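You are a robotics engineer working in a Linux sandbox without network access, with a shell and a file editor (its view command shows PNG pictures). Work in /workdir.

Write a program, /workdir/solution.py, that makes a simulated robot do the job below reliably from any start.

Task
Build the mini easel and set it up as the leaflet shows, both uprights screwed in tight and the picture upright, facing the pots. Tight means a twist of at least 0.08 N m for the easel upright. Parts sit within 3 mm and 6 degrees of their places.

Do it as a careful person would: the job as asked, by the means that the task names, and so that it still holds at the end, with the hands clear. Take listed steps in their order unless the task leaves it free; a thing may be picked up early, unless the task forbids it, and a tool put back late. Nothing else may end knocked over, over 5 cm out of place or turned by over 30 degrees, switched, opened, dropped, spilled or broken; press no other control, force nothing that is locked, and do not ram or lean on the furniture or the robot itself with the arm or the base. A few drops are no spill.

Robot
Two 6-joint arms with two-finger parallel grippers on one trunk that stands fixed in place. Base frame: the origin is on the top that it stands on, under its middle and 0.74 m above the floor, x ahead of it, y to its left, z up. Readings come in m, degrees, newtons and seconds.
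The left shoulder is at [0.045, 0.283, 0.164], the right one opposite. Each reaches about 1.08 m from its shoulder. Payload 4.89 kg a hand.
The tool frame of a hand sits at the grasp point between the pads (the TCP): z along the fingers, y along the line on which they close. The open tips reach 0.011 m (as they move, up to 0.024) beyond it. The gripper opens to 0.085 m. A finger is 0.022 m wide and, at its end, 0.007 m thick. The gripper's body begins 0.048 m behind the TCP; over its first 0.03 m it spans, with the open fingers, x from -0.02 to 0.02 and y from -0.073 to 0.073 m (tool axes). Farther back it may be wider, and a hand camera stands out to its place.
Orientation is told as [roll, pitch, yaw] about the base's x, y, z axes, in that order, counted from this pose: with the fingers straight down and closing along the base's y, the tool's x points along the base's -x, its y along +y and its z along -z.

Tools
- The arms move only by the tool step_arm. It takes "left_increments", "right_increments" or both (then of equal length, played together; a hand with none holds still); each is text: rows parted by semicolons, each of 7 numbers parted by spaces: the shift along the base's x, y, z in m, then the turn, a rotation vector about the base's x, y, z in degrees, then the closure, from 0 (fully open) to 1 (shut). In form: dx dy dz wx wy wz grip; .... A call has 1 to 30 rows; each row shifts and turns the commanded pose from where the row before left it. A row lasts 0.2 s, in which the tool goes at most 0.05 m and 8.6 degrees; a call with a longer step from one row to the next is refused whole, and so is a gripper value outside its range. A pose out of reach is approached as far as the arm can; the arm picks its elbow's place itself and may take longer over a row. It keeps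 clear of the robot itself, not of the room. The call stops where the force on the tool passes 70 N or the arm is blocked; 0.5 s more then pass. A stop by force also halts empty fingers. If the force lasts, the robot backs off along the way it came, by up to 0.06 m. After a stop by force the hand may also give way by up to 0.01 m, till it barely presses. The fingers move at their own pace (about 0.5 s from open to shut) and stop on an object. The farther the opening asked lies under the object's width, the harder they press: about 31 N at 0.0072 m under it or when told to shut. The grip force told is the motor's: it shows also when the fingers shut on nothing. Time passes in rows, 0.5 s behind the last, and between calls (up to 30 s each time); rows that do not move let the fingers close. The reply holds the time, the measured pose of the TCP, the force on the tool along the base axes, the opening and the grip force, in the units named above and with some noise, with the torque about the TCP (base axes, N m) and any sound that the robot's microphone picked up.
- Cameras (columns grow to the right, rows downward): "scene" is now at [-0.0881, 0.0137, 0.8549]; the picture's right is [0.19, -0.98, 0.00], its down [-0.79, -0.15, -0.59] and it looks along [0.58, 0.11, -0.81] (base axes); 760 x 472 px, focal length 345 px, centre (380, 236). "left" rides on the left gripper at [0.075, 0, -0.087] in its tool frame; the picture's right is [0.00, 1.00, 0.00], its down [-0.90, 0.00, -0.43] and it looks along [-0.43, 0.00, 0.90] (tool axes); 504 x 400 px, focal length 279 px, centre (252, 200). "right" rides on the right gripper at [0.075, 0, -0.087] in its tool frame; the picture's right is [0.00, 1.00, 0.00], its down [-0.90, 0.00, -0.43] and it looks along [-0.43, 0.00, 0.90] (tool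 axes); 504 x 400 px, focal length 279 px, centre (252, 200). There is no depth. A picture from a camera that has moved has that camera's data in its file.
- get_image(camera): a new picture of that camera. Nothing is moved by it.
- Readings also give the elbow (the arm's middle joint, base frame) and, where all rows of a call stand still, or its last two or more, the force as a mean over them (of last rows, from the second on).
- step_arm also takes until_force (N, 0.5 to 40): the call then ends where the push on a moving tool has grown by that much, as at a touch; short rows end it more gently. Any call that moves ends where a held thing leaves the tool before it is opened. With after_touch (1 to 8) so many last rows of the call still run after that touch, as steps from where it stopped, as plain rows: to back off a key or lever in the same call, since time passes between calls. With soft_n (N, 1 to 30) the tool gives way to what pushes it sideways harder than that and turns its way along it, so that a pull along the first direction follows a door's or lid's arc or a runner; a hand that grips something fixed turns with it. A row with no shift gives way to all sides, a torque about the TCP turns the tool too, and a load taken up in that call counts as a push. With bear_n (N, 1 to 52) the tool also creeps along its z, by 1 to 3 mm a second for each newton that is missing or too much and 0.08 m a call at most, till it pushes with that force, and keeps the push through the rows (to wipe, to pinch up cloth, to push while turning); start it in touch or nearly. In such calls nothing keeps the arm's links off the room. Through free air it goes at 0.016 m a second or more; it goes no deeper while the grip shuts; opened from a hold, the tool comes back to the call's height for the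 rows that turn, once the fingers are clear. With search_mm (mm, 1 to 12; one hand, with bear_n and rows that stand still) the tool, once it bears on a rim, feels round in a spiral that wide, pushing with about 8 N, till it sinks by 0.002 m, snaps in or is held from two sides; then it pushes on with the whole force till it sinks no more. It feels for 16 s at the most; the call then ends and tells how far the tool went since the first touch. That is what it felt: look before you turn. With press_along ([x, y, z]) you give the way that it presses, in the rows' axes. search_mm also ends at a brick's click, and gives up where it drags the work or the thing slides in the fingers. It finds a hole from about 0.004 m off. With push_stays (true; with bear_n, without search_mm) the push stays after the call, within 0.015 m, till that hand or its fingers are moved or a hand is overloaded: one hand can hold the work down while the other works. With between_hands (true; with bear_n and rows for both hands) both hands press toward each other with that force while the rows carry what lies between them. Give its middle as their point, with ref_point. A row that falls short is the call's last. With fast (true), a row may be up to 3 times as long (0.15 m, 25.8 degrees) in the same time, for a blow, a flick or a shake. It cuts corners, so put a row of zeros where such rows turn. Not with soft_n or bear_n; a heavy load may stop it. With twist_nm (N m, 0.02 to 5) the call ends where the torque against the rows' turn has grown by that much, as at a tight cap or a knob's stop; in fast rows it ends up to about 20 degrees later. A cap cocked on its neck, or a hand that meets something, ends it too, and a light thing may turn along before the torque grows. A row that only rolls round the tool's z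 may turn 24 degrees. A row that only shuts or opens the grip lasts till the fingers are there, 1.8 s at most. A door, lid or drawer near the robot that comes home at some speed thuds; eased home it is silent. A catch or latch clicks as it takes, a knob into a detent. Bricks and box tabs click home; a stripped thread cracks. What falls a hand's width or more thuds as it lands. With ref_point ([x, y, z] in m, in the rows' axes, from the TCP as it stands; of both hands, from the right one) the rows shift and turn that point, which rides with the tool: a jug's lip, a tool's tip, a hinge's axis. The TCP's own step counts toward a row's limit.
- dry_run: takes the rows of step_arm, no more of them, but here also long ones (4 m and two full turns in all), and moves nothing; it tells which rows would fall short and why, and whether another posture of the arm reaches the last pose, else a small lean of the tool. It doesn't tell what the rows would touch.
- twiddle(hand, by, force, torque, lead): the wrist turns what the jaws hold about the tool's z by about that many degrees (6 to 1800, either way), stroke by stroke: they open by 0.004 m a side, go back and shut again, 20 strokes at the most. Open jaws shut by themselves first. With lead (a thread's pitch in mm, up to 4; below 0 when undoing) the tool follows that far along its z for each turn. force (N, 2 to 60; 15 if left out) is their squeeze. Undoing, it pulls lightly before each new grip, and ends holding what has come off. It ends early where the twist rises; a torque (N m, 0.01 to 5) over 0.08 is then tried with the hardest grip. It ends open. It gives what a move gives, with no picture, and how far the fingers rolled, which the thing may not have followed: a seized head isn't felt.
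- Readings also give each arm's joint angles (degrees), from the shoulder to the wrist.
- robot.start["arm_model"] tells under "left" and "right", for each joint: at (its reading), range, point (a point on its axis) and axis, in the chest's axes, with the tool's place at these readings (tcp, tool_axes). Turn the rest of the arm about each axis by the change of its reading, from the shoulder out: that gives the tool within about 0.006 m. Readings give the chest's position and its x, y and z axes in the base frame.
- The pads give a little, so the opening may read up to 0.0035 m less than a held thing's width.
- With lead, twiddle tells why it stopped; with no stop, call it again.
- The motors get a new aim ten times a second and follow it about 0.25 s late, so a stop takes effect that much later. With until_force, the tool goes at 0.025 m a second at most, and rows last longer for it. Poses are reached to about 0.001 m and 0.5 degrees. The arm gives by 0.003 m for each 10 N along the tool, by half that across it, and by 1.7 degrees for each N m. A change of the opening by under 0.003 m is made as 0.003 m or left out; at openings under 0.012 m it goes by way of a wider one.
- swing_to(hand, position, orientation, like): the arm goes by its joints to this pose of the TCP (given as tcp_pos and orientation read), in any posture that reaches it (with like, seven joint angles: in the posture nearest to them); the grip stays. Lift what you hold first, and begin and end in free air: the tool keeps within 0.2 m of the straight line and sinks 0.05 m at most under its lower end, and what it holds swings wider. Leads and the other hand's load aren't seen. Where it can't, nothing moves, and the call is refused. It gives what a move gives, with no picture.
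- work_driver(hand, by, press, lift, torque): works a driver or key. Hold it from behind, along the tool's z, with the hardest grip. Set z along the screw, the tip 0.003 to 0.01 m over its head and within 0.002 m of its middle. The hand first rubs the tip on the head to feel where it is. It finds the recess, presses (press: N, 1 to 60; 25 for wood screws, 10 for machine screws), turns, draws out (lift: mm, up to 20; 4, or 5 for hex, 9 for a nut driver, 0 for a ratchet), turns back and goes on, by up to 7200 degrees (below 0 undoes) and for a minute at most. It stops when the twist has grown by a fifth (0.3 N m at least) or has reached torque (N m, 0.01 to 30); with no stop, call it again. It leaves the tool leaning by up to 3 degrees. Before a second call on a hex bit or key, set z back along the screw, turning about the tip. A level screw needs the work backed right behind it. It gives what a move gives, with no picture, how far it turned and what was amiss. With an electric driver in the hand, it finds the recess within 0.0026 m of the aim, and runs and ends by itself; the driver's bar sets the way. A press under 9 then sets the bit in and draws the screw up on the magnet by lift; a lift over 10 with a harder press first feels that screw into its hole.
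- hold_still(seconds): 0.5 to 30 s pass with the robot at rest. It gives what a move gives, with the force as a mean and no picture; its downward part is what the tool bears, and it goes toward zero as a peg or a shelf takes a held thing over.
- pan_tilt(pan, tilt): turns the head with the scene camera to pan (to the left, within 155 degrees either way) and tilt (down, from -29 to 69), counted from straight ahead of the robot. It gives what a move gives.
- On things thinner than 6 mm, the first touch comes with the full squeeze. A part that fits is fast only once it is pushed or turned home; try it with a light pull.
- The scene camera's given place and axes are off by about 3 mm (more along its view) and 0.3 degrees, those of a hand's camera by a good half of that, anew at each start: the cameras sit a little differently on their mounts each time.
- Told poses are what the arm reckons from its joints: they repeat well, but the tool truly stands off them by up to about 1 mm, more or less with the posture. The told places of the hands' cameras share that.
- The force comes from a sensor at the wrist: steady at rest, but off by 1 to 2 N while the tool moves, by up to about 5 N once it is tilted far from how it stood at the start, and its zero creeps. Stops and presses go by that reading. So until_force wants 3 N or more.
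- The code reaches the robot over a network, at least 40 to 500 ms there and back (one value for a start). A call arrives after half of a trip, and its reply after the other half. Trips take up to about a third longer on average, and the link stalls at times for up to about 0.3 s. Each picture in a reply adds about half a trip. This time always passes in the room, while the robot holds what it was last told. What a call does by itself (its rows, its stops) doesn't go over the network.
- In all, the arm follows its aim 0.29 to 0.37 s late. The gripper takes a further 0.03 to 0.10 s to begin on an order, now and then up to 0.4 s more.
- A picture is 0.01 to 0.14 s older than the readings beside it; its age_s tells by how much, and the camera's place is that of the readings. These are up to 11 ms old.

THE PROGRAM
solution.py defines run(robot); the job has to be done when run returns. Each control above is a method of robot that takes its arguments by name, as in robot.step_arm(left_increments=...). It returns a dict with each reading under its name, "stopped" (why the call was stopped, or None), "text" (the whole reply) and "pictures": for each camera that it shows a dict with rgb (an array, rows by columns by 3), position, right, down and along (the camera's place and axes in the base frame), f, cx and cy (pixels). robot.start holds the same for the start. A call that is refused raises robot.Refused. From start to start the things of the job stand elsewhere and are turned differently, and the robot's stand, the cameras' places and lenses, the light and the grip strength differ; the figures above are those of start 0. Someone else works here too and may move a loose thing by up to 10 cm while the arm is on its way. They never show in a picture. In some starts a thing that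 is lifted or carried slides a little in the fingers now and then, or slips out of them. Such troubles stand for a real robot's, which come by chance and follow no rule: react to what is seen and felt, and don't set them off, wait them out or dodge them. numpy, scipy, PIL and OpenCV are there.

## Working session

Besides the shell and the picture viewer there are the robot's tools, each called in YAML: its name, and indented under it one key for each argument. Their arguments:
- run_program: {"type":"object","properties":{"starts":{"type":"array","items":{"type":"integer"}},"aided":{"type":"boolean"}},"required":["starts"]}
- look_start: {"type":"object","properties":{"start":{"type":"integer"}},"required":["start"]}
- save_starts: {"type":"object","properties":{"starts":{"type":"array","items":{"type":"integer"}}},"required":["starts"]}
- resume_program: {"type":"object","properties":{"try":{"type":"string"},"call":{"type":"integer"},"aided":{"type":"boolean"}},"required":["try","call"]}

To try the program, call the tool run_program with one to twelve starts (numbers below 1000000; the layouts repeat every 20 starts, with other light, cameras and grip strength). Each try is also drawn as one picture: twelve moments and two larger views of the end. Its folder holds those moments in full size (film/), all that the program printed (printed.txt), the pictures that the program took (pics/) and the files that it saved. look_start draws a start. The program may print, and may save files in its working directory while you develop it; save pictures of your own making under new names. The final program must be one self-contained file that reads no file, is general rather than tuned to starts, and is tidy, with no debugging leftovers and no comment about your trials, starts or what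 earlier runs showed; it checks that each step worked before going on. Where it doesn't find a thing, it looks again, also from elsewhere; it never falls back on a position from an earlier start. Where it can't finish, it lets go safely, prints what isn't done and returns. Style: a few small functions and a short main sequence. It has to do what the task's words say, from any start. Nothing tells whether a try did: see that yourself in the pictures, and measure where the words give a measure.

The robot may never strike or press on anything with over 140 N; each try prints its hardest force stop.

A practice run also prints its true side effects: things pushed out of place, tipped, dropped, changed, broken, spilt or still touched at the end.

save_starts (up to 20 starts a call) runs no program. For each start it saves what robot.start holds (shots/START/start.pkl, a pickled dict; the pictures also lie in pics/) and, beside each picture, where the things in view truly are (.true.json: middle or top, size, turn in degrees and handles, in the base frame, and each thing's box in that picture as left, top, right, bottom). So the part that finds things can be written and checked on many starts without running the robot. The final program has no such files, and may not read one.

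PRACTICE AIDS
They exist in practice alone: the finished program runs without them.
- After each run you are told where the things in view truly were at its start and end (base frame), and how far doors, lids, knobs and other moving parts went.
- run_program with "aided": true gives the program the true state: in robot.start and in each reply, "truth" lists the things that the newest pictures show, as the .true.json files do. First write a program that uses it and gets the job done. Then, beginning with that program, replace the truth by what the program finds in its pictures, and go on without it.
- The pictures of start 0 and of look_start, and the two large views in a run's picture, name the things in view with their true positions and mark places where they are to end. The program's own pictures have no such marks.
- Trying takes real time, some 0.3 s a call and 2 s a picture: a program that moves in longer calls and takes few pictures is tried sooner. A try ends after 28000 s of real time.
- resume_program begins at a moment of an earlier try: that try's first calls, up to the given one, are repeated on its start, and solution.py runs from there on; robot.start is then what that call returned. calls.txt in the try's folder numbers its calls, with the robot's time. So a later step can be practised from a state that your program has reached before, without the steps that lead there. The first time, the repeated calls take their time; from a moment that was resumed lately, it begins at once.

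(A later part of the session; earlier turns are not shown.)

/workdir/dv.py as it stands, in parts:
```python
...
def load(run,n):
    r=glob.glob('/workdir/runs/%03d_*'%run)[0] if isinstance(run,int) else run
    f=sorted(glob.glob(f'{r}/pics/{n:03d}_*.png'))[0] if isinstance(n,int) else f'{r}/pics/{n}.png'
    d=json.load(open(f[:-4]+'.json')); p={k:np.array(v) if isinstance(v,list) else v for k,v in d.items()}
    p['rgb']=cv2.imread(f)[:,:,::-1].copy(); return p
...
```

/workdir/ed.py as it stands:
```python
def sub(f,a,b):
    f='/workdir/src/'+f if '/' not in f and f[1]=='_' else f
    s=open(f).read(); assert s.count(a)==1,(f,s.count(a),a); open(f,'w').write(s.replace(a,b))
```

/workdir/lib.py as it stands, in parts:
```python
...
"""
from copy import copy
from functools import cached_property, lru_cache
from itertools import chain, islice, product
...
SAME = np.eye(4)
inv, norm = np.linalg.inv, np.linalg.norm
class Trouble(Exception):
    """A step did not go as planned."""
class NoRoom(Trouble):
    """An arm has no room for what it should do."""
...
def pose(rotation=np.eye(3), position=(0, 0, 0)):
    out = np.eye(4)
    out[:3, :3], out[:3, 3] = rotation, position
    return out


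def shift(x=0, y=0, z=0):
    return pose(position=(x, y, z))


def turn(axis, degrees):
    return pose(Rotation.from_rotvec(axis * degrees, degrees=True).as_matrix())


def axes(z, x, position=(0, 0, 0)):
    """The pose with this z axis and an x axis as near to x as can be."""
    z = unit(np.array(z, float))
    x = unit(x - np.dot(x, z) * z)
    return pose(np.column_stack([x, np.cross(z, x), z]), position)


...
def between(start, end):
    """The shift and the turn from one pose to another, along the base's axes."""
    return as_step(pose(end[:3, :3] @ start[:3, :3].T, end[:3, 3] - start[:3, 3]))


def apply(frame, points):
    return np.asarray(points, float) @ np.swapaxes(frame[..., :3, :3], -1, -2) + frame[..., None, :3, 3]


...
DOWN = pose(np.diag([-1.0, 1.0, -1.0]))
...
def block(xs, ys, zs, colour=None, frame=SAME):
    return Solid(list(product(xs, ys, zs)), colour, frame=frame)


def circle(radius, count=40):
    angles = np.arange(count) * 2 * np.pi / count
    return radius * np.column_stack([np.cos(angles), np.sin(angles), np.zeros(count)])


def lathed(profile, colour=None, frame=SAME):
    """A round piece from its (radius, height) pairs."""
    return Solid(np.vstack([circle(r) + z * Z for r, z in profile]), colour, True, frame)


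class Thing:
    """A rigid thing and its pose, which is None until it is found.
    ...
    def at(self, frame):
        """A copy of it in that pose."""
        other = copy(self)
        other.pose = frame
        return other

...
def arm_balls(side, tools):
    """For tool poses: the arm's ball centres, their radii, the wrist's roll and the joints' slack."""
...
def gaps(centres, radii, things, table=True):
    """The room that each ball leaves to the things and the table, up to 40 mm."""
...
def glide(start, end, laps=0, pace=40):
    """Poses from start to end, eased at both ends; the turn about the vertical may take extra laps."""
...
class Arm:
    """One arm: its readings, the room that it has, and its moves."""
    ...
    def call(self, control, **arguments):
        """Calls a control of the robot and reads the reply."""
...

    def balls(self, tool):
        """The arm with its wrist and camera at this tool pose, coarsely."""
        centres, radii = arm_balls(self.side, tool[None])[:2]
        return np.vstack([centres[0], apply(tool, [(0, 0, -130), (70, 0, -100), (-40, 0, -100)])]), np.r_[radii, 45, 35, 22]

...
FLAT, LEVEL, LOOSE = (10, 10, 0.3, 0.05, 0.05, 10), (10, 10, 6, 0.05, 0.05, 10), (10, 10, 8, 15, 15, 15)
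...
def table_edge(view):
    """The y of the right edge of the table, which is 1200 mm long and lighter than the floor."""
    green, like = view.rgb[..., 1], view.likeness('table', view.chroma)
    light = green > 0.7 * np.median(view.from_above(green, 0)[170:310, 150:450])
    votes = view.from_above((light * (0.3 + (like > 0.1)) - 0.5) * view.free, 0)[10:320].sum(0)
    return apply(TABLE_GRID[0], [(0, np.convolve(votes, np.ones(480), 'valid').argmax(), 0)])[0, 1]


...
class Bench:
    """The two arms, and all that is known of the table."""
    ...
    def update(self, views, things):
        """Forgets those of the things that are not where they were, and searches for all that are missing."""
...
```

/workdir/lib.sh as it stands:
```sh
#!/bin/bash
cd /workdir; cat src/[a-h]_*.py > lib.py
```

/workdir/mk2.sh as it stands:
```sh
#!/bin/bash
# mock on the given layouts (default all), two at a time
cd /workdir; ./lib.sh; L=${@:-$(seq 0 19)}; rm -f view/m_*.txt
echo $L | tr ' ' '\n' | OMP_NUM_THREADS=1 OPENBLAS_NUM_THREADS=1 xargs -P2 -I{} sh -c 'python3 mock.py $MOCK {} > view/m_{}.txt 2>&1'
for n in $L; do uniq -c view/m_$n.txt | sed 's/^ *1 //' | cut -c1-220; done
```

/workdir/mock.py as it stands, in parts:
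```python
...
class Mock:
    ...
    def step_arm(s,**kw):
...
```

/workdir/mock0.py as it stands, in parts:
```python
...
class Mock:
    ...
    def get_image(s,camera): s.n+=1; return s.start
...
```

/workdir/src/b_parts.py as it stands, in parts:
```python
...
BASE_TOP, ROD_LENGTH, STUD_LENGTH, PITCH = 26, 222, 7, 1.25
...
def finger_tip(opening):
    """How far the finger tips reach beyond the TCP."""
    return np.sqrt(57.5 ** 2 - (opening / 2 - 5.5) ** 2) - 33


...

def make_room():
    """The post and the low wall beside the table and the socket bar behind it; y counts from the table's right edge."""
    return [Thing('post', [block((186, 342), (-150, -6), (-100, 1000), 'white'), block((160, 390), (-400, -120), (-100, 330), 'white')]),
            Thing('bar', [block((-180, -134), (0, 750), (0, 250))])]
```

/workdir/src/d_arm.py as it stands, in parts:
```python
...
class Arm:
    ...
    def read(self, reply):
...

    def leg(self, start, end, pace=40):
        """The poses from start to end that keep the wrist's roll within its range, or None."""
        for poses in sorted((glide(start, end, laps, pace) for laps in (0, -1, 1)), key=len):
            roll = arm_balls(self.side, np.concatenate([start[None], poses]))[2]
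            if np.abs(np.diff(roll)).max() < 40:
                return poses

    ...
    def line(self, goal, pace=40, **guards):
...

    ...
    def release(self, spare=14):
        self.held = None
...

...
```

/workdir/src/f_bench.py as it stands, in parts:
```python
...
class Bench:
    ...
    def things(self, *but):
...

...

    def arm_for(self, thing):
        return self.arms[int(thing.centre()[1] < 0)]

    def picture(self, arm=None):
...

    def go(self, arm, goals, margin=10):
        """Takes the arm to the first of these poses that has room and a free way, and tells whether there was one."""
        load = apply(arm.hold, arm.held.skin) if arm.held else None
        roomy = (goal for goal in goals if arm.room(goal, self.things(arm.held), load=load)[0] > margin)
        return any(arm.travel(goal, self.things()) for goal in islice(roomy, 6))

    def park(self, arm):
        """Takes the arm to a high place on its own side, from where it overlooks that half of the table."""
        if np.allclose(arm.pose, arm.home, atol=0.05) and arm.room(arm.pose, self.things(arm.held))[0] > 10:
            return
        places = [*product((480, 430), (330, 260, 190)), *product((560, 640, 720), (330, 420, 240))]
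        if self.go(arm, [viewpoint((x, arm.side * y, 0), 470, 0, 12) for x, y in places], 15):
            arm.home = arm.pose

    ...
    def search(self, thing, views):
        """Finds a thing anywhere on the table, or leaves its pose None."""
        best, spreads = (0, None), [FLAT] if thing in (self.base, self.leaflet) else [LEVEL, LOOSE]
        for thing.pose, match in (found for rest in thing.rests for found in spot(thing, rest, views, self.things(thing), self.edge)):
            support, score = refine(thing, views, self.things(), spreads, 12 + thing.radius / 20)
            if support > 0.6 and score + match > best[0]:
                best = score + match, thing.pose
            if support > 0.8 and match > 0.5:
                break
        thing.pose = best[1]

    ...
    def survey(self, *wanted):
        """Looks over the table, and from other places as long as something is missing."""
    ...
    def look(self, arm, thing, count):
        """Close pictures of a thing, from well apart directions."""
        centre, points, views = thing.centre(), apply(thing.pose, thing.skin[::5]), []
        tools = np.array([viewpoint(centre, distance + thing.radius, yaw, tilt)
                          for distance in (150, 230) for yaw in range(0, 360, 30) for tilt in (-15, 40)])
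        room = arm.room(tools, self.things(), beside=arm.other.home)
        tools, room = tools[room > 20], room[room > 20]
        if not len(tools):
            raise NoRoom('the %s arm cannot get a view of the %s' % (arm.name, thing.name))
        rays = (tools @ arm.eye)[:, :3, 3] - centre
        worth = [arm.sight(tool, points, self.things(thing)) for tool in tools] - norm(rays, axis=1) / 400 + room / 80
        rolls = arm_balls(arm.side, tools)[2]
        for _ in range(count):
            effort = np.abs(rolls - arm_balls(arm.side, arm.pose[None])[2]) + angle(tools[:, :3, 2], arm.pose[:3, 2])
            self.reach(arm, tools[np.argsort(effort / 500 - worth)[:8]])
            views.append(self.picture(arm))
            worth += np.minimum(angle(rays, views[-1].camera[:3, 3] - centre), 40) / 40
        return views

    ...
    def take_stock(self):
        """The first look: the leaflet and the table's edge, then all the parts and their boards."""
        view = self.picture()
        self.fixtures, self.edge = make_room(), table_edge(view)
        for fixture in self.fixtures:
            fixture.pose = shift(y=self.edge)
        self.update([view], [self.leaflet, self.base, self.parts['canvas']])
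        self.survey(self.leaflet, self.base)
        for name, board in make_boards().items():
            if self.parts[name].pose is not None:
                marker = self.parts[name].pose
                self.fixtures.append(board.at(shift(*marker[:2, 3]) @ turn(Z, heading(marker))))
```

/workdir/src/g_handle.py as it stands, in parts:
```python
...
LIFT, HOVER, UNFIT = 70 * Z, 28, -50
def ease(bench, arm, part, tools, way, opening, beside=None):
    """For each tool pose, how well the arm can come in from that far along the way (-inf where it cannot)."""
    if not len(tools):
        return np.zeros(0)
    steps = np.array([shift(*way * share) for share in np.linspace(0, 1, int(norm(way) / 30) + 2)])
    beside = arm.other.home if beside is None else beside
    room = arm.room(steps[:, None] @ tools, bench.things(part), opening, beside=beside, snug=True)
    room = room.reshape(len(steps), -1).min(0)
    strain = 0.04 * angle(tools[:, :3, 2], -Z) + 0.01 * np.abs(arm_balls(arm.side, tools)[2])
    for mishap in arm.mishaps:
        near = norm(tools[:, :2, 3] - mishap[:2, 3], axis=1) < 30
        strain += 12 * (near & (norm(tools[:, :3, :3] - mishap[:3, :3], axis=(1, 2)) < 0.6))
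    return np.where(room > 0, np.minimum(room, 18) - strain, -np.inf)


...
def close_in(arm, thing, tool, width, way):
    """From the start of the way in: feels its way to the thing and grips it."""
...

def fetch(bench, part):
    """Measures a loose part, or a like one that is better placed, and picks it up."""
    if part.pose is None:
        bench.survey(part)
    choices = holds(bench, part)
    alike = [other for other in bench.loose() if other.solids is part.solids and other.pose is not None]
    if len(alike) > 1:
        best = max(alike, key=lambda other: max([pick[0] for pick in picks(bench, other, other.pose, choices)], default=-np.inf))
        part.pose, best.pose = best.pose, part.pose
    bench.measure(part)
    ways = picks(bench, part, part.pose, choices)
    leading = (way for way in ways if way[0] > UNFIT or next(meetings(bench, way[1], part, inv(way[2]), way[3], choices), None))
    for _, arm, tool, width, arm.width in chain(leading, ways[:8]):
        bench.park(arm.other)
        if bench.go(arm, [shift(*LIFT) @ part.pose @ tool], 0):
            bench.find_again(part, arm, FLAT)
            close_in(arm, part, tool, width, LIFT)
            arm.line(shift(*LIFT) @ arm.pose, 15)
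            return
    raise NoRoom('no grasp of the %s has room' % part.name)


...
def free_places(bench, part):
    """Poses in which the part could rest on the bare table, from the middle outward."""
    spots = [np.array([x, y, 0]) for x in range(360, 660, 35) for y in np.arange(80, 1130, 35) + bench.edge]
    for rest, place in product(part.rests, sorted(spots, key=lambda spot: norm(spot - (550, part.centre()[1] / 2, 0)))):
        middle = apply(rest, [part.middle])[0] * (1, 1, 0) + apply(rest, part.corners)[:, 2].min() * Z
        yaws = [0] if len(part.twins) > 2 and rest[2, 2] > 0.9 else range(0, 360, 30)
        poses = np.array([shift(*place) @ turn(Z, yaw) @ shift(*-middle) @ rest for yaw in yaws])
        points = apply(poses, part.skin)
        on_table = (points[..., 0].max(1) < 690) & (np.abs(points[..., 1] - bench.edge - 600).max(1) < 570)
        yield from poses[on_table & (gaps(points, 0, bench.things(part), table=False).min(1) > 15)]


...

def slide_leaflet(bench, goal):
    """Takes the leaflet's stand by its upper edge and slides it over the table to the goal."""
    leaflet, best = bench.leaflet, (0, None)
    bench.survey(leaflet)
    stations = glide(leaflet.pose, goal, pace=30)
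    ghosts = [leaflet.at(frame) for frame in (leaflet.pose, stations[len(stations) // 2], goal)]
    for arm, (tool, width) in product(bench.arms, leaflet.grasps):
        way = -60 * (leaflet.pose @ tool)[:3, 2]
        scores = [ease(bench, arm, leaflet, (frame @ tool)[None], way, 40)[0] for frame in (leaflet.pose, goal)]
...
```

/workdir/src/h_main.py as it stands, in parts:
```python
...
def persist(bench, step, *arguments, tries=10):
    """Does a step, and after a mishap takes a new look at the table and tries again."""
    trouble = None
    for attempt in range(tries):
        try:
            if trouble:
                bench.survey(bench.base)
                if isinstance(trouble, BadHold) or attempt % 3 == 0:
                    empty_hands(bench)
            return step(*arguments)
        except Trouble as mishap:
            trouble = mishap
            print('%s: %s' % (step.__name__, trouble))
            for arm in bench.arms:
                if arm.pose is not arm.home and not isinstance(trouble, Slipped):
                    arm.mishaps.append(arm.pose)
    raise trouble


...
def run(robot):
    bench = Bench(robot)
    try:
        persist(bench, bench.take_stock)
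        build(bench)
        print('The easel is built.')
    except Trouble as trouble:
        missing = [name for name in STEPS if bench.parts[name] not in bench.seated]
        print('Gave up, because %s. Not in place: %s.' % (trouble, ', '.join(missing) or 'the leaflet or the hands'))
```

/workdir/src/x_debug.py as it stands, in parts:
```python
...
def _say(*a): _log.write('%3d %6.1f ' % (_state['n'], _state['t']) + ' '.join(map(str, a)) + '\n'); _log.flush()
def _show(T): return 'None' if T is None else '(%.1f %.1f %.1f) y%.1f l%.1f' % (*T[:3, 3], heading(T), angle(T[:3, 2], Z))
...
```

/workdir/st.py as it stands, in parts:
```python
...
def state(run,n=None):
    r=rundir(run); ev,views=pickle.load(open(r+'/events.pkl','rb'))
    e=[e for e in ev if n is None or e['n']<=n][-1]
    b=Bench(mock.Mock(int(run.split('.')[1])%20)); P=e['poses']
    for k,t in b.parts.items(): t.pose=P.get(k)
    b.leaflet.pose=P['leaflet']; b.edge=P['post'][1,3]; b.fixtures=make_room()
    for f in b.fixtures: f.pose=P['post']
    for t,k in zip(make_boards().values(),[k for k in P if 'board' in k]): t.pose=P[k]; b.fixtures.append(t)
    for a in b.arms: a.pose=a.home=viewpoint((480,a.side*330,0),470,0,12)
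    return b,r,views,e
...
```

save_starts:
  starts: [40,60,80,120,140,160,61,62,63,64,65,66,67,68,69,70,71,72,73,74]

```text
shots/40: start.pkl, pics/000_scene.true.json, pics/000_right.true.json, pics/000_left.true.json
shots/60: start.pkl, pics/000_scene.true.json, pics/000_right.true.json, pics/000_left.true.json
shots/80: start.pkl, pics/000_scene.true.json, pics/000_right.true.json, pics/000_left.true.json
shots/120: start.pkl, pics/000_scene.true.json, pics/000_right.true.json, pics/000_left.true.json
shots/140: start.pkl, pics/000_scene.true.json, pics/000_right.true.json, pics/000_left.true.json
shots/160: start.pkl, pics/000_scene.true.json, pics/000_right.true.json, pics/000_left.true.json
shots/61: start.pkl, pics/000_scene.true.json, pics/000_right.true.json, pics/000_left.true.json
shots/62: start.pkl, pics/000_scene.true.json, pics/000_right.true.json, pics/000_left.true.json
shots/63: start.pkl, pics/000_scene.true.json, pics/000_right.true.json, pics/000_left.true.json
shots/64: start.pkl, pics/000_scene.true.json, pics/000_right.true.json, pics/000_left.true.json
shots/65: start.pkl, pics/000_scene.true.json, pics/000_right.true.json, pics/000_left.true.json
shots/66: start.pkl, pics/000_scene.true.json, pics/000_right.true.json, pics/000_left.true.json
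shots/67: start.pkl, pics/000_scene.true.json, pics/000_right.true.json, pics/000_left.true.json
shots/68: start.pkl, pics/000_scene.true.json, pics/000_right.true.json, pics/000_left.true.json
shots/69: start.pkl, pics/000_scene.true.json, pics/000_right.true.json, pics/000_left.true.json
shots/70: start.pkl, pics/000_scene.true.json, pics/000_right.true.json, pics/000_left.true.json
shots/71: start.pkl, pics/000_scene.true.json, pics/000_right.true.json, pics/000_left.true.json
shots/72: start.pkl, pics/000_scene.true.json, pics/000_right.true.json, pics/000_left.true.json
shots/73: start.pkl, pics/000_scene.true.json, pics/000_right.true.json, pics/000_left.true.json
shots/74: start.pkl, pics/000_scene.true.json, pics/000_right.true.json, pics/000_left.true.json
```

```bash
cd /workdir && python3 - <<'E'
from dv2 import *
for n in sorted(map(int,__import__('os').listdir('shots'))):
    s=pickle.load(open(f'shots/{n}/start.pkl','rb')); o=[]
    for a,sd in (('left',1),('right',-1)):
        T=pose(Rotation.from_euler('xyz',s[a+'_orientation'],degrees=True).as_matrix(),1000*np.array(s[a+'_tcp_pos']))@DOWN
        c,r,roll,sl=arm_balls(sd,T[None]); o+=[T[:3,3].round(0),np.round(s[a+'_orientation'][2]),'e%.0f'%norm(c[0,17]-1000*np.array(s[a+'_elbow'])),'r%.0f'%(roll[0])]
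    print(n,*o,s['head pan, tilt'])
E
```

```text
0 [404. 248. 259.] -0.0 e131 r-6 [ 654. -282.  260.] 0.0 e131 r0 [10.8, 54.0]
1 [575. 258. 316.] 0.0 e131 r-3 [ 543. -141.  288.] -0.0 e130 r16 [0.0, 54.8]
2 [540. 312. 268.] -0.0 e130 r3 [ 600. -218.  345.] 0.0 e132 r7 [-6.6, 55.2]
3 [525. 197. 272.] 0.0 e131 r-11 [ 554. -230.  251.] -0.0 e131 r6 [-1.5, 54.3]
4 [598. 270. 341.] 0.0 e131 r-2 [ 545. -133.  330.] 0.0 e131 r17 [2.6, 53.4]
5 [634. 221. 266.] 0.0 e131 r-6 [ 660. -230.  252.] 0.0 e131 r5 [-4.1, 60.3]
6 [503. 248. 300.] 0.0 e131 r-5 [ 549. -116.  268.] 0.0 e131 r18 [-2.0, 59.6]
7 [568. 350. 345.] 0.0 e131 r7 [ 622. -158.  262.] 0.0 e131 r13 [3.8, 52.4]
8 [574. 227. 262.] 0.0 e131 r-6 [ 583. -312.  320.] -0.0 e131 r-3 [-3.7, 53.4]
9 [599. 353. 323.] -0.0 e130 r7 [ 564. -264.  352.] 0.0 e131 r2 [-5.3, 53.8]
10 [597. 236. 271.] 0.0 e131 r-5 [ 508. -237.  355.] 0.0 e131 r6 [3.9, 55.5]
11 [542. 283. 248.] 0.0 e131 r-0 [ 534. -170.  289.] 0.0 e131 r13 [-0.2, 55.3]
12 [554. 235. 305.] 0.0 e131 r-6 [ 500. -254.  330.] -0.0 e131 r4 [-10.5, 54.7]
13 [570. 303. 332.] -0.0 e131 r2 [ 639. -222.  291.] -0.0 e131 r6 [2.5, 51.8]
14 [515. 222. 281.] 0.0 e131 r-8 [ 535. -172.  346.] 0.0 e131 r13 [-3.6, 55.4]
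15 [380. 285. 334.] 0.0 e131 r-0 [ 654. -282.  272.] -0.0 e131 r0 [0.0, 56.6]
16 [478. 293. 274.] -0.0 e131 r1 [560. -42. 255.] -0.0 e130 r25 [11.0, 55.6]
17 [545. 260. 282.] 0.0 e131 r-3 [ 616. -252.  345.] -0.0 e131 r4 [-0.3, 53.5]
18 [626. 300. 305.] 0.0 e131 r1 [ 524. -200.  313.] 0.0 e131 r10 [-7.8, 55.0]
19 [465. 314. 300.] 0.0 e131 r4 [ 552. -102.  311.] 0.0 e131 r20 [6.9, 54.7]
40 [230. 880. 257.] 0.0 e594 r85 [ 654. -281.  272.] 0.0 e131 r0 [-3.0, 43.9]
60 [404. 249. 257.] 0.0 e131 r-6 [ 654. -282.  272.] 0.0 e131 r0 [9.1, 54.1]
61 [531. 324. 330.] 0.0 e132 r5 [ 540. -152.  250.] 0.0 e131 r15 [-1.5, 45.1]
62 [675. 328. 293.] -0.0 e131 r4 [ 630. -177.  282.] -0.0 e131 r11 [1.9, 50.4]
63 [640. 282. 298.] 0.0 e131 r-0 [ 629. -269.  272.] 0.0 e131 r2 [-11.7, 55.4]
64 [670. 290. 270.] 0.0 e131 r0 [ 537. -162.  338.] 0.0 e131 r14 [2.2, 63.3]
65 [532. 179. 269.] -0.0 e131 r-12 [ 566. -296.  309.] 0.0 e131 r-1 [-0.5, 54.1]
66 [613. 342. 300.] 0.0 e131 r6 [ 555. -231.  284.] -0.0 e131 r6 [-3.7, 59.7]
67 [624. 318. 351.] 0.0 e131 r3 [ 547. -122.  320.] -0.0 e131 r18 [0.5, 50.6]
68 [526. 194. 307.] -0.0 e131 r-11 [ 516. -220.  300.] -0.0 e131 r8 [-4.1, 53.5]
69 [637. 312. 298.] 0.0 e131 r3 [ 596. -216.  342.] -0.0 e131 r7 [-0.5, 55.2]
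70 [560. 285. 273.] 0.0 e131 r-0 [ 599. -191.  264.] 0.0 e131 r10 [-0.5, 55.5]
71 [504. 247. 259.] -0.0 e131 r-5 [ 525. -196.  335.] 0.0 e131 r11 [-3.2, 56.4]
72 [534. 171. 297.] 0.0 e130 r-13 [ 504. -246.  261.] 0.0 e131 r5 [-4.9, 54.0]
73 [554. 250. 350.] 0.0 e131 r-4 [ 522. -204.  296.] -0.0 e130 r10 [8.7, 56.0]
74 [578. 313. 248.] 0.0 e131 r3 [ 593. -162.  288.] 0.0 e131 r13 [-6.8, 55.5]
80 [407. 243. 319.] -0.0 e131 r-6 [ 653. -283.  273.] 0.0 e130 r0 [3.0, 56.5]
120 [397. 260. 335.] 0.0 e131 r-4 [ 654. -283.  273.] -0.0 e131 r0 [8.9, 55.2]
140 [317. 225. 320.] 0.0 e131 r-13 [ 654. -282.  272.] -0.0 e131 r0 [1.7, 57.3]
160 [316. 225. 294.] 0.0 e131 r-13 [ 653. -282.  272.] 0.0 e131 r0 [4.4, 55.5]
```

```bash
cd /workdir && python3 - <<'E'
from dv2 import *
for n in (0,40,140,15):
    s=pickle.load(open(f'shots/{n}/start.pkl','rb')); print(n,s['left_joint angles'],s['left_elbow'],s['left_tcp_pos'],s['left_orientation'])
print(s['arm_model']['left']['range'])
E
cp shots/40/pics/000_scene.png view/a.png
```

```text
0 [6.2, -17.1, 0.0, 117.2, 100.0, 90.1, 6.1] [-0.065, 0.427, 0.57] [0.4038, 0.2482, 0.2594] [0.1, 0.1, -0.1]
40 [126.1, -93.9, 0.0, 71.8, -22.0, 90.0, 126.2] [0.304, 0.7669, 0.135] [0.2299, 0.8797, 0.2569] [-0.1, 0.0, 0.1]
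140 [12.6, -27.9, 0.0, 114.7, 86.9, 89.9, 12.6] [-0.136, 0.4568, 0.54] [0.3167, 0.225, 0.3198] [-0.1, -0.1, 0.0]
15 [0.2, -23.7, 0.0, 110.4, 86.7, 90.0, 0.2] [-0.1111, 0.4141, 0.5531] [0.38, 0.2846, 0.3335] [0.0, 0.0, 0.0]
[[-170.0, 170.0], [-95.0, 112.0], [0.0, 0.0], [2.0, 164.0], [-66.0, 273.0], [-170.0, 170.0], [-175.0, 175.0]]
```

View /workdir/view/a.png

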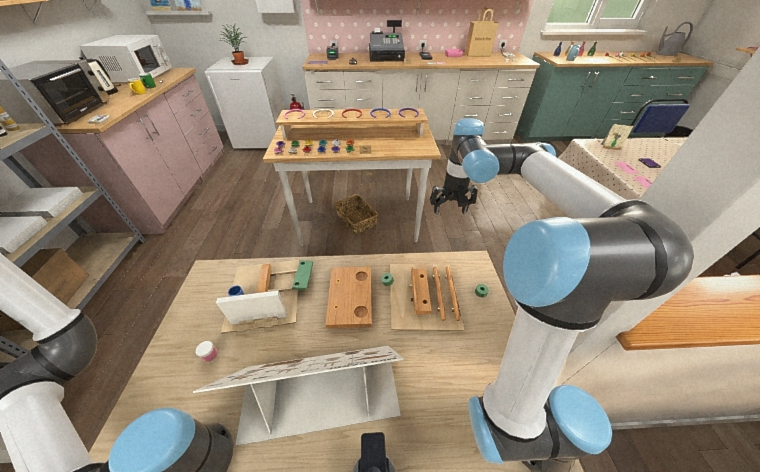

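```bash
cd /workdir && cat > solution.py <<'E'
def run(robot):
    print(robot.start['left_joint angles'])
    for pos in ([0.5, 0.33, 0.38], [0.54, 0.5, 0.38], [0.45, 0.75, 0.4], [0.23, 0.88, 0.4], [0.23, 0.88, 0.257], [0.3, 0.75, 0.6]):
        try:
            r = robot.swing_to(hand='left', position=pos, orientation=[0, 0, 0], like=[0, 0, 0, 90, 90, 90, 0])
            print(pos, r['text'][-500:], r['left_joint angles'], r['time'])
            robot.get_image(camera='scene')
        except robot.Refused as e:
            print(pos, 'refused', e)
E
```

```text
(no output)
```

resume_program:
  try: "023_start40"
  call: 1

```text
start 40: the program ran to its end; ended at 1 s after 6 calls; force stops 0; side effects: none; picture: runs/025_start40/film.png
truly, at the start (base frame, m): easel base middle [0.508, 0.068, 0.013], turned -1.0 degrees; spacer collar middle [0.568, -0.069, 0.018], turned 71.0 degrees; spacer collar middle [0.506, -0.41, 0.012], turned 162.0 degrees; canvas ledge middle [0.506, -0.183, 0.035], turned 177.0 degrees; posy study canvas middle [0.432, 0.369, 0.074], turned 96.0 degrees; canvas clamp middle [0.606, 0.249, 0.015], turned -1.0 degrees; arched crest rail middle [0.574, 0.381, 0.037], turned -174.0 degrees; rinsing beaker middle [0.51, 0.458, 0.037], turned 96.0 degrees; paint tub middle [0.319, 0.494, 0.023], turned -36.0 degrees; easel upright middle [0.5, -0.297, 0.025], turned 87.0 degrees; easel upright middle [0.503, -0.249, 0.025], turned 87.0 degrees; upright rest board middle [0.505, -0.196, 0.013], turned 87.0 degrees
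truly, at the end (base frame, m): easel base middle [0.508, 0.068, 0.013], turned -1.0 degrees; spacer collar middle [0.568, -0.069, 0.018], turned 71.0 degrees; spacer collar middle [0.506, -0.41, 0.012], turned 162.0 degrees; canvas ledge middle [0.506, -0.183, 0.035], turned 177.0 degrees; posy study canvas middle [0.432, 0.369, 0.074], turned 96.0 degrees; canvas clamp middle [0.606, 0.249, 0.015], turned -1.0 degrees; arched crest rail middle [0.574, 0.381, 0.037], turned -174.0 degrees; rinsing beaker middle [0.51, 0.458, 0.037], turned 96.0 degrees; paint tub middle [0.319, 0.494, 0.023], turned -36.0 degrees; easel upright middle [0.5, -0.297, 0.025], turned 87.0 degrees; easel upright middle [0.503, -0.249, 0.025], turned 87.0 degrees; upright rest board middle [0.505, -0.196, 0.013], turned 87.0 degrees
[126.1, -93.9, 0.0, 71.8, -22.0, 90.0, 126.2]
[0.5, 0.33, 0.38] refused it found no way there; nothing moved
[0.54, 0.5, 0.38] refused it found no way there; nothing moved
[0.45, 0.75, 0.4] refused it found no way there; nothing moved
[0.23, 0.88, 0.4] refused it found no way there; nothing moved
[0.23, 0.88, 0.257] refused it found no way there; nothing moved
[0.3, 0.75, 0.6] refused it found no way there; nothing moved
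```

```bash
cd /workdir && python3 - <<'E'
from ed import sub
sub('d_arm.py','''    def balls(self, tool):''','''    def unfold(self):
        """Brings an arm that starts in an unusual posture into the usual one, by way of standing upright."""
        start = self.robot.start
        model, joints = start['arm_model'][self.name], start[self.name + '_joint angles']
        if norm(self.balls(self.pose)[0][22] - 1000 * np.array(start[self.name + '_elbow'])) < 40:
            return
        stations = np.array([joints, (joints[0], -15, 0, 40, 25, 90, joints[0]), (0, -15, 0, 40, 25, 90, 0), (0, -20, 0, 80, 60, 90, 0)])
        for joints in np.concatenate([np.linspace(*pair, 5)[1:] for pair in zip(stations, stations[1:])]):
            tool = SAME
            for point, axis, change in zip(np.array(model['point']), np.array(model['axis']), joints - model['at']):
                tool = tool @ shift(*point) @ turn(axis, change) @ shift(*-point)
            tool = shift(*start['chest position']) @ tool @ pose(np.transpose(model['tool_axes']), model['tcp']) @ DOWN
            with suppress(Trouble):
                self.call('swing_to', hand=self.name, position=list(tool[:3, 3]), like=list(joints),
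                          orientation=list(Rotation.from_matrix(tool[:3, :3]).as_euler('xyz', degrees=True)))

    def balls(self, tool):''')
sub('a_geo.py','from copy import copy\n','from contextlib import suppress\nfrom copy import copy\n')
E
./lib.sh && cp lib.py solution.py && cat >> solution.py <<'E'

def run(robot):
    import pickle
    s = robot.start
    s['pictures'] = {k: robot.get_image(camera=k)['pictures'][k] for k in ('left', 'right')}
    r0 = robot.step_arm(left_increments='0 0 0 0 0 0 0')
    print([k for k in s], [k for k in r0])
    s.update({k: v for k, v in r0.items() if k != 'pictures'})
    if 'arm_model' not in s:
        s['arm_model'] = ARM
    sw = robot.swing_to
    def swing(**k):
        try:
            r = sw(**k); print(np.round(k['position'], 2), r['left_joint angles'], r['time'], r['stopped']); return r
        except robot.Refused as e:
            print('refused', np.round(k['position'], 2), k['like'], e); raise
    robot.swing_to = swing
    b = Bench(robot)
    for a in b.arms:
        a.unfold()
E
python3 - <<'E'
import pickle
s=pickle.load(open('/workdir/shots/40/start.pkl','rb'))
open('/workdir/solution.py','a').write('\nARM = %r\n'%s['arm_model'])
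E
```

```text
(no output)
```

resume_program:
  try: "023_start40"
  call: 1

```text
start 40: the program ran to its end; ended at 18 s after 15 calls; force stops 0; side effects: none; picture: runs/026_start40/film.png
truly, at the start (base frame, m): easel base middle [0.508, 0.068, 0.013], turned -1.0 degrees; spacer collar middle [0.568, -0.069, 0.018], turned 71.0 degrees; spacer collar middle [0.506, -0.41, 0.012], turned 162.0 degrees; canvas ledge middle [0.506, -0.183, 0.035], turned 177.0 degrees; posy study canvas middle [0.432, 0.369, 0.074], turned 96.0 degrees; canvas clamp middle [0.606, 0.249, 0.015], turned -1.0 degrees; arched crest rail middle [0.574, 0.381, 0.037], turned -174.0 degrees; rinsing beaker middle [0.51, 0.458, 0.037], turned 96.0 degrees; paint tub middle [0.319, 0.494, 0.023], turned -36.0 degrees; easel upright middle [0.5, -0.297, 0.025], turned 87.0 degrees; easel upright middle [0.503, -0.249, 0.025], turned 87.0 degrees; upright rest board middle [0.505, -0.196, 0.013], turned 87.0 degrees
truly, at the end (base frame, m): easel base middle [0.508, 0.068, 0.013], turned -1.0 degrees; spacer collar middle [0.568, -0.069, 0.018], turned 71.0 degrees; spacer collar middle [0.506, -0.41, 0.012], turned 162.0 degrees; canvas ledge middle [0.506, -0.183, 0.035], turned 177.0 degrees; posy study canvas middle [0.432, 0.369, 0.074], turned 96.0 degrees; canvas clamp middle [0.606, 0.249, 0.015], turned -1.0 degrees; arched crest rail middle [0.574, 0.381, 0.037], turned -174.0 degrees; rinsing beaker middle [0.51, 0.458, 0.037], turned 96.0 degrees; paint tub middle [0.319, 0.494, 0.023], turned -36.0 degrees; easel upright middle [0.5, -0.297, 0.025], turned 87.0 degrees; easel upright middle [0.503, -0.249, 0.025], turned 87.0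 degrees; upright rest board middle [0.505, -0.196, 0.013], turned 87.0 degrees
['stopped', 'text', 'time', 'left_tcp_pos', 'left_orientation', 'left_wrist_force', 'left_moment', 'left_opening', 'left_gripper_force', 'left_joint angles', 'left_elbow', 'right_tcp_pos', 'right_orientation', 'right_wrist_force', 'right_moment', 'right_opening', 'right_gripper_force', 'right_joint angles', 'right_elbow', 'chest position', 'chest axes', 'head pan, tilt', 'taken', 'pictures', 'arm_model'] ['stopped', 'text', 'time', 'left_tcp_pos', 'left_orientation', 'left_wrist_force', 'left_mean force', 'left_moment', 'left_opening', 'left_gripper_force', 'left_joint angles', 'left_elbow', 'right_tcp_pos', 'right_orientation', 'right_wrist_force', 'right_mean force', 'right_moment', 'right_opening', 'right_gripper_force', 'right_joint angles', 'right_elbow', "left joints allow a turn about the tool's z of", 'chest position', 'chest axes', 'head pan, tilt', 'pictures']
[0.17 0.8  0.42] [126.1, -74.1, 0.0, 63.8, -10.3, 90.0, 126.2] 2.6 None
[0.09 0.69 0.56] [126.1, -54.5, 0.0, 56.1, 1.6, 90.0, 126.2] 4.0 None
[-0.02  0.54  0.65] [125.8, -34.8, 0.0, 48.0, 13.1, 90.0, 125.9] 5.3 None
[-0.14  0.37  0.69] [126.2, -14.9, 0.0, 40.0, 24.9, 90.0, 126.3] 6.8 None
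[-0.09  0.28  0.69] [94.5, -15.1, 0.0, 40.2, 25.1, 89.9, 94.6] 8.4 None
[0.01 0.22 0.69] [62.9, -15.1, 0.0, 40.3, 25.1, 89.9, 62.9] 9.9 None
[0.12 0.22 0.69] [31.5, -15.0, 0.0, 40.0, 25.0, 89.9, 31.6] 11.5 None
[0.22 0.29 0.69] [0.0, -15.1, 0.0, 40.1, 25.0, 89.9, 0.0] 13.0 None
[0.26 0.29 0.66] [0.0, -16.2, 0.0, 50.0, 33.7, 90.0, 0.0] 14.2 None
[0.3  0.29 0.62] [0.0, -17.5, 0.0, 60.1, 42.5, 90.0, 0.1] 15.3 None
[0.33 0.29 0.57] [0.0, -18.8, 0.0, 70.1, 51.2, 90.0, 0.1] 16.5 None
[0.35 0.29 0.52] [0.0, -19.9, 0.0, 79.9, 59.9, 90.0, 0.0] 17.6 None
```

```bash
cd /workdir && cat slides.py | head -30; for r in 20 21 23; do python3 slides.py $r | cut -c1-230; done
```

```text
import sys,glob,pickle
from dv2 import *
for r in sorted(glob.glob('runs/%03d_start*'%int(sys.argv[1]))):
    ev,views=pickle.load(open(r+'/events.pkl','rb')); out=[]; seen={}
    for e in ev:
        if e['who']=='measure_hold': seen.setdefault(e['n'],[]).append(e)
    for n,es in seen.items():
        p=es[0]['pivot']; d=as_step(inv(p)@es[-1]['after']@inv(es[0]['before'])@p)
        if norm(d[:3])>1.8 or norm(d[3:])>2: out.append('%s@%d x%.0f z%.0f r%.0f'%(es[0]['name'].replace(' ','')[:9],n,d[0],d[2],d[4]))
    print(r[-7:],len(seen),' | '.join(out))
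start20 22 upright1@59 x2 z1 r0 | collar2@156 x-1 z1 r2
start21 22 canvas@224 x0 z6 r-2 | clamp@249 x1 z1 r0 | crest@273 x1 z-2 r-0
start22 24 collar1@133 x-3 z2 r1 | collar2@158 x-7 z4 r1 | canvas@264 x-1 z6 r-1 | clamp@287 x0 z3 r-0 | crest@339 x-1 z-0 r5
start23 22 collar1@125 x-1 z1 r1 | collar2@148 x1 z2 r0 | canvas@210 x-0 z4 r1
start25 22 collar2@158 x-1 z2 r1
start26 24 beaker@387 x-1 z2 r-1 | beaker@389 x1 z-3 r0
start27 23 collar1@119 x-4 z1 r-3 | collar2@163 x-5 z0 r-2 | collar2@204 x-3 z3 r2
start28 16 upright1@52 x2 z1 r-0 | upright2@93 x2 z1 r-0 | collar1@124 x-0 z2 r0 | collar2@149 x2 z2 r-5
start29 23 upright1@32 x-0 z2 r0 | upright2@73 x-0 z2 r0 | collar2@147 x-2 z2 r0 | collar2@168 x-1 z1 r1
start30 12 collar1@149 x-2 z0 r1 | collar2@174 x-3 z-2 r5
start33 22 
start38 22 upright1@59 x1 z2 r0 | upright2@100 x2 z2 r-0
start21 23 crest@311 x5 z5 r-18 | crest@313 x2 z0 r-5
start22 22 collar2@162 x2 z4 r-0 | tub@316 x1 z1 r-2
start23 22 upright1@56 x-0 z8 r-18 | collar1@131 x-0 z2 r2 | collar2@156 x2 z4 r-0
start25 34 collar1@130 x-1 z2 r1 | collar2@166 x-1 z2 r1 | canvas@243 x3 z2 r0 | canvas@245 x2 z8 r-17 | canvas@250 x4 z5 r-14 | clamp@273 x-0 z7 r-1 | tub@377 x6 z4 r-1 | tub@380 x-1 z2 r2
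start26 23 upright2@117 x1 z1 r-0 | collar1@150 x-2 z-1 r1 | collar2@175 x-2 z-0 r1 | ledge@201 x-5 z8 r-17 | beaker@301 x-1 z2 r1
start27 24 collar2@152 x1 z2 r1 | canvas@206 x-0 z3 r2 | beaker@278 x2 z5 r0
start28 0 
start34 95 collar1@134 x-5 z4 r1 | collar1@143 x2 z-2 r0 | collar1@360 x-5 z1 r4 | collar1@491 x-2 z1 r1 | collar1@594 x-2 z2 r3 | collar1@605 x-0 z3 r-0 | clamp@710 x-1 z1 r-2
start40 0 
start41 26 collar2@164 x1 z-1 r-14 | collar2@176 x4 z-2 r-13 | canvas@237 x-0 z4 r1 | canvas@244 x-0 z5 r0 | clamp@289 x0 z-0 r-2
start42 22 collar2@169 x-0 z2 r1 | ledge@201 x-9 z11 r-15
start43 14 upright2@101 x3 z25 r-17 | ledge@191 x-12 z10 r-17
start44 22 ledge@185 x1 z0 r0
start45 22 upright1@46 x-0 z-1 r-0 | collar1@136 x1 z5 r-12 | collar2@164 x-0 z2 r1 | crest@280 x-2 z0 r-0
start46 22 upright1@60 x2 z1 r-0 | upright2@107 x-0 z0 r-0 | upright2@117 x2 z24 r-17 | collar2@192 x-1 z1 r1 | ledge@220 x-11 z10 r-15 | ledge@222 x-16 z8 r-17
start47 22 
start48 23 collar1@136 x2 z1 r-17 | collar1@159 x2 z4 r-0 | ledge@213 x-1 z1 r-3 | canvas@241 x-1 z2 r-1 | tub@352 x3 z5 r-7
start49 25 
start50 22 collar1@137 x-2 z1 r2 | clamp@249 x2 z1 r-0 | crest@276 x4 z15 r-16 | crest@278 x-0 z17 r-17
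start51 22 collar2@170 x5 z2 r-17 | ledge@200 x-2 z0 r-3
```

```bash
cd /workdir && python3 - <<'E'
from ed import sub
s=open('src/g_handle.py').read()
a=s.index('def slide_leaflet(')
s=s[:a]+'''def grip_leaflet(bench, goal):
    """Takes the leaflet by its upper edge, so that the arm has room all the way to the goal. Returns the arm."""
    leaflet, options = bench.leaflet, []
    stations = glide(leaflet.pose, goal, pace=30)
    ghosts = [leaflet.at(frame) for frame in (leaflet.pose, stations[len(stations) // 2], goal)]
    for arm, (tool, width) in product(bench.arms, leaflet.grasps):
        way = -60 * (leaflet.pose @ tool)[:3, 2]
        scores = [ease(bench, arm, leaflet, (frame @ tool)[None], way, 40)[0] for frame in (leaflet.pose, goal)]
        scores += [3 * gaps(*arm_balls(arm.side, (ghost.pose @ tool)[None])[:2], [ghost]).min() for ghost in ghosts]
        if min(scores) > 0:
            options.append((min(scores) - abs(tool[0, 3]) / 50, arm, tool, width, way))
    for _, arm, tool, width, way in sorted(options, key=lambda option: -option[0]):
        arm.width = 40
        bench.park(arm.other, ghosts)
        if bench.go(arm, [shift(*way) @ leaflet.pose @ tool], 0):
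            close_in(arm, leaflet, tool, width, way)
            return arm
    raise NoRoom('the leaflet cannot be taken hold of')


def slide_leaflet(bench, goal):
    """Slides the leaflet's stand over the table to the goal."""
    leaflet = bench.leaflet
    bench.survey(leaflet)
    arm = grip_leaflet(bench, goal)
    try:
        arm.line(goal @ inv(arm.hold), 10)
    finally:
        arm.release(36)
        arm.line(arm.pose @ shift(z=-60), 15)
    bench.park(arm)
    bench.update([bench.picture()], [leaflet])
    if leaflet.pose is None or norm(between(leaflet.pose, goal) * (1, 1, 0, 0, 0, 2)) > 25:
        raise Trouble('the leaflet is not where it should be')
'''
s=s.replace('''def fetch(bench, part):''','''def dislodge(bench, part):
    """With shut fingers, pushes a part that cannot be gripped where it lies toward free room."""
    points, centre, options = apply(part.pose, part.skin), part.centre() * (1, 1, 0), []
    for arm, way, level in product(bench.arms, circle(1, 12), np.arange(4, points[:, 2].max() - 3, 4)):
        touched = points[(points[:, 2] > level) & (np.abs((points - centre) @ np.cross(Z, way)) < 15)]
        room = gaps(points + 40 * way, 0, bench.things(part), table=False)
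        if len(touched) and room.min() > -3 and bench.on_table(points + 40 * way):
            start = centre + way * (((touched - centre) @ way).min() - 22) + (level + finger_tip(0)) * Z
            tools = np.array([axes(-Z, facing, start) for facing in (way, -way)])
            scores = np.minimum(*[ease(bench, arm, part, tools, path, 0) for path in (LIFT, 62 * way)])
            if scores.max() > -np.inf:
                options.append((room.mean() + (scores.max() - level) / 4, arm, tools[scores.argmax()], way))
    for _, arm, tool, way in sorted(options, key=lambda option: -option[0])[:6]:
        arm.width = 0
        bench.park(arm.other)
        if bench.go(arm, [shift(*LIFT) @ tool], 0):
            if not arm.line(tool, 5, until_force=7):
                arm.line(shift(*62 * way) @ tool, 5, until_force=10)
            arm.line(shift(*LIFT - 6 * way) @ arm.pose, 15)
            part.pose = None
            return


def fetch(bench, part):''')
s=s.replace('''    raise NoRoom('no grasp of the %s has room' % part.name)''','''    dislodge(bench, part)
    raise NoRoom('no grasp of the %s has room' % part.name)''')
s=s.replace('''        on_table = (points[..., 0].max(1) < 690) & (np.abs(points[..., 1] - bench.edge - 600).max(1) < 570)
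        yield from poses[on_table & (''','''        yield from poses[bench.on_table(points) & (''')
s=s.replace('''    for mishap in arm.mishaps:
        near = norm(tools[:, :2, 3] - mishap[:2, 3], axis=1) < 30
        strain += 12 * (near & (norm(tools[:, :3, :3] - mishap[:3, :3], axis=(1, 2)) < 0.6))
    return np.where(room > 0, np.minimum(room, 18) - strain, -np.inf)''','''    return np.where(room > 0, np.minimum(room, 18) - strain - 12 * arm.doubts(tools), -np.inf)''')
open('src/g_handle.py','w').write(s)
sub('d_arm.py','''    def leg(self, start''','''    def doubts(self, tools):
        """For each tool pose, how often something went wrong in a like one."""
        return sum((norm(tools[:, :2, 3] - mishap[:2, 3], axis=1) < 30) & (norm(tools[:, :3, :3] - mishap[:3, :3], axis=(1, 2)) < 0.6)
                   for mishap in self.mishaps)

    def leg(self, start''')
sub('f_bench.py','''- norm(rays, axis=1) / 400 + room / 80
''','''- norm(rays, axis=1) / 400 + room / 80
        worth -= arm.doubts(tools)
''')
sub('f_bench.py','''    def arm_for(self, thing):''','''    def on_table(self, points):
        return (points[..., 0].max(-1) < 690) & (np.abs(points[..., 1] - self.edge - 600).max(-1) < 570)

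    def arm_for(self, thing):''')
sub('f_bench.py','''    def go(self, arm, goals, margin=10):
        """Takes the arm to the first of these poses that has room and a free way, and tells whether there was one."""
        load = apply(arm.hold, arm.held.skin) if arm.held else None
        roomy = (goal for goal in goals if arm.room(goal, self.things(arm.held), load=load)[0] > margin)
''','''    def go(self, arm, goals, margin=10, ghosts=()):
        """Takes the arm to the first of these poses that has room and a free way, and tells whether there was one.

        ghosts: things to come, for which the pose has to leave room too.
        """
        load = apply(arm.hold, arm.held.skin) if arm.held else None
        roomy = (goal for goal in goals if arm.room(goal, [*self.things(arm.held), *ghosts], load=load)[0] > margin)
''')
sub('f_bench.py','def park(self, arm):','def park(self, arm, ghosts=()):')
sub('f_bench.py','arm.room(arm.pose, self.things(arm.held))[0] > 10','arm.room(arm.pose, [*self.things(arm.held), *ghosts])[0] > 10')
sub('f_bench.py','for x, y in places], 15):','for x, y in places], 15, ghosts):')
sub('f_bench.py','''        view = self.picture()
        self.fixtures, self.edge = make_room(), table_edge(view)
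        for fixture in self.fixtures:
            fixture.pose = shift(y=self.edge)
''','''        view = self.picture()
        self.edge = table_edge(view)
        self.fixtures = make_room(self.edge)
''')
s=open('src/b_parts.py').read()
s=s[:s.index('def make_room')]+'''def make_room(edge):
    """The robot's middle post and, counted from the table's right edge, the pillar, the low wall and the socket bar."""
    walls = [block((186, 342), (-150, -6), (-100, 1000), 'white'), block((160, 390), (-400, -120), (-100, 330), 'white')]
    return [Thing('post', [lathed([(55, 0), (55, 240)])]).at(SAME), Thing('pillar', walls).at(shift(y=edge)),
            Thing('bar', [block((-180, -134), (0, 750), (0, 250))]).at(shift(y=edge))]
'''
open('src/b_parts.py','w').write(s)
sub('h_main.py','''    try:
        persist(bench, bench.take_stock)''','''    try:
        for arm in bench.arms:
            arm.unfold()
        persist(bench, bench.take_stock)''')
sub('f_bench.py','''        for thing.pose, match in (found for rest in thing.rests for found''','''        rests = [shift(z=height) @ rest for height in (0, BASE_TOP - 3) for rest in thing.rests]
        for thing.pose, match in (found for rest in rests for found''')
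sub('./st.py',"""b.edge=P['post'][1,3]; b.fixtures=make_room()
    for f in b.fixtures: f.pose=P['post']""","b.edge=P['bar'][1,3]; b.fixtures=make_room(b.edge)")
E
grep -n "make_room\|'post'" *.py | grep -v "^lib\|^solution"
```

```text
st.py:9:    b.leaflet.pose=P['leaflet']; b.edge=P['bar'][1,3]; b.fixtures=make_room(b.edge)
t10.py:7:    b.leaflet.pose=T['leaflet']; b.edge=LEAF[n][1]; b.fixtures=make_room()
t7.py:6:    post=make_room()[0]; T=ev[-1]['poses']['post']
```

```bash
cd /workdir && python3 - <<'E'
from ed import sub
sub('f_bench.py','''        best, spreads = (0, None), [FLAT] if thing in (self.base, self.leaflet) else [LEVEL, LOOSE]
        rests = [shift(z=height) @ rest for height in (0, BASE_TOP - 3) for rest in thing.rests]
''','''        best, spreads, rests = (0, None), [FLAT], thing.rests
        if thing not in (self.base, self.leaflet):
            spreads, rests = [LEVEL, LOOSE], rests + [shift(z=BASE_TOP - 3) @ rest for rest in rests]
''')
sub('f_bench.py','"""Finds a thing anywhere on the table, or leaves its pose None."""','"""Finds a thing anywhere on the table or on the base, or leaves its pose None."""')
sub('./t10.py','make_room()','make_room(b.edge)')
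E
cat > src/y_drop.py <<'E'

# ---- practice: forced drops
DROP = {'collar': 0.4, 'ledge': 0.6, 'clamp': 0.6, 'crest': 0.6, 'beaker': 0.6, 'tub': 0.6, 'upright': 0.08, 'canvas': 0.0}
_rng = None; _dropped = set(); _play = Arm.play
def _dropping(self, poses, **guards):
    global _rng
    if _rng is None: _rng = np.random.default_rng(int(1e4 * self.robot.start['right_tcp_pos'][2] + 1e4 * self.robot.start['left_tcp_pos'][0]) + SEED)
    names = []; f = sys._getframe(1)
    while f: names.append(f.f_code.co_name); f = f.f_back
    if self.held and 'travel' in names and 'aims' in names and self.held.name not in _dropped and len(poses) > 5:
        _dropped.add(self.held.name)
        if _rng.random() < DROP[self.held.name.split()[0]]:
            k = int(len(poses) * _rng.uniform(0.25, 1)); _play(self, poses[:k]); _say('DROPPING', self.held.name, _show(self.held.pose))
            self.width = min(85, self.opening + 30); _play(self, [self.pose]); self.width = 0
            return _play(self, [self.pose])
    return _play(self, poses, **guards)
Arm.play = _dropping
SEED = 0
E
cat mk.sh; ./mk2.sh 0 4 6 18 && ./mk.sh src/y_drop.py && python3 -c "import solution"; tail -3 solution.py
```

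```text
#!/bin/bash
cd /workdir; ./lib.sh; if [ "$1" = final ]; then cp lib.py solution.py; else cat lib.py src/x_debug.py $1 > solution.py; fi; python -m py_compile solution.py
The easel is built.
== 0 t 938 pics 102 calls 237 cpu 22 leaf:l29 upri:r0 upri:l47 upri:r0 upri:l47 coll:r55 coll:l55 ledg:r0 canv:l0 clam:l0 cres:l0 beak:l30 tub:l44 leaf:l29
The easel is built.
== 4 t 857 pics 94 calls 216 cpu 16 upri:r0 upri:l47 upri:r0 upri:l47 coll:r54 coll:l54 ledg:r0 canv:l0 clam:l8 cres:l0 beak:l29 tub:l29
The easel is built.
== 6 t 911 pics 102 calls 232 cpu 24 leaf:l29 upri:r0 upri:l47 upri:r0 upri:l47 coll:r65 coll:r54 ledg:r62 canv:l0 clam:l0 cres:l0 beak:l30 tub:l44 leaf:l29
install: the left arm has no free way
The easel is built.
== 18 t 912 pics 105 calls 238 cpu 48 leaf:l29 upri:r0 upri:l47 upri:r0 upri:l47 coll:r54 coll:r54 ledg:l54 canv:l0 clam:l0 cres:l0 beak:r14 tub:l15 leaf:l29
    return _play(self, poses, **guards)
Arm.play = _dropping
SEED = 0
```

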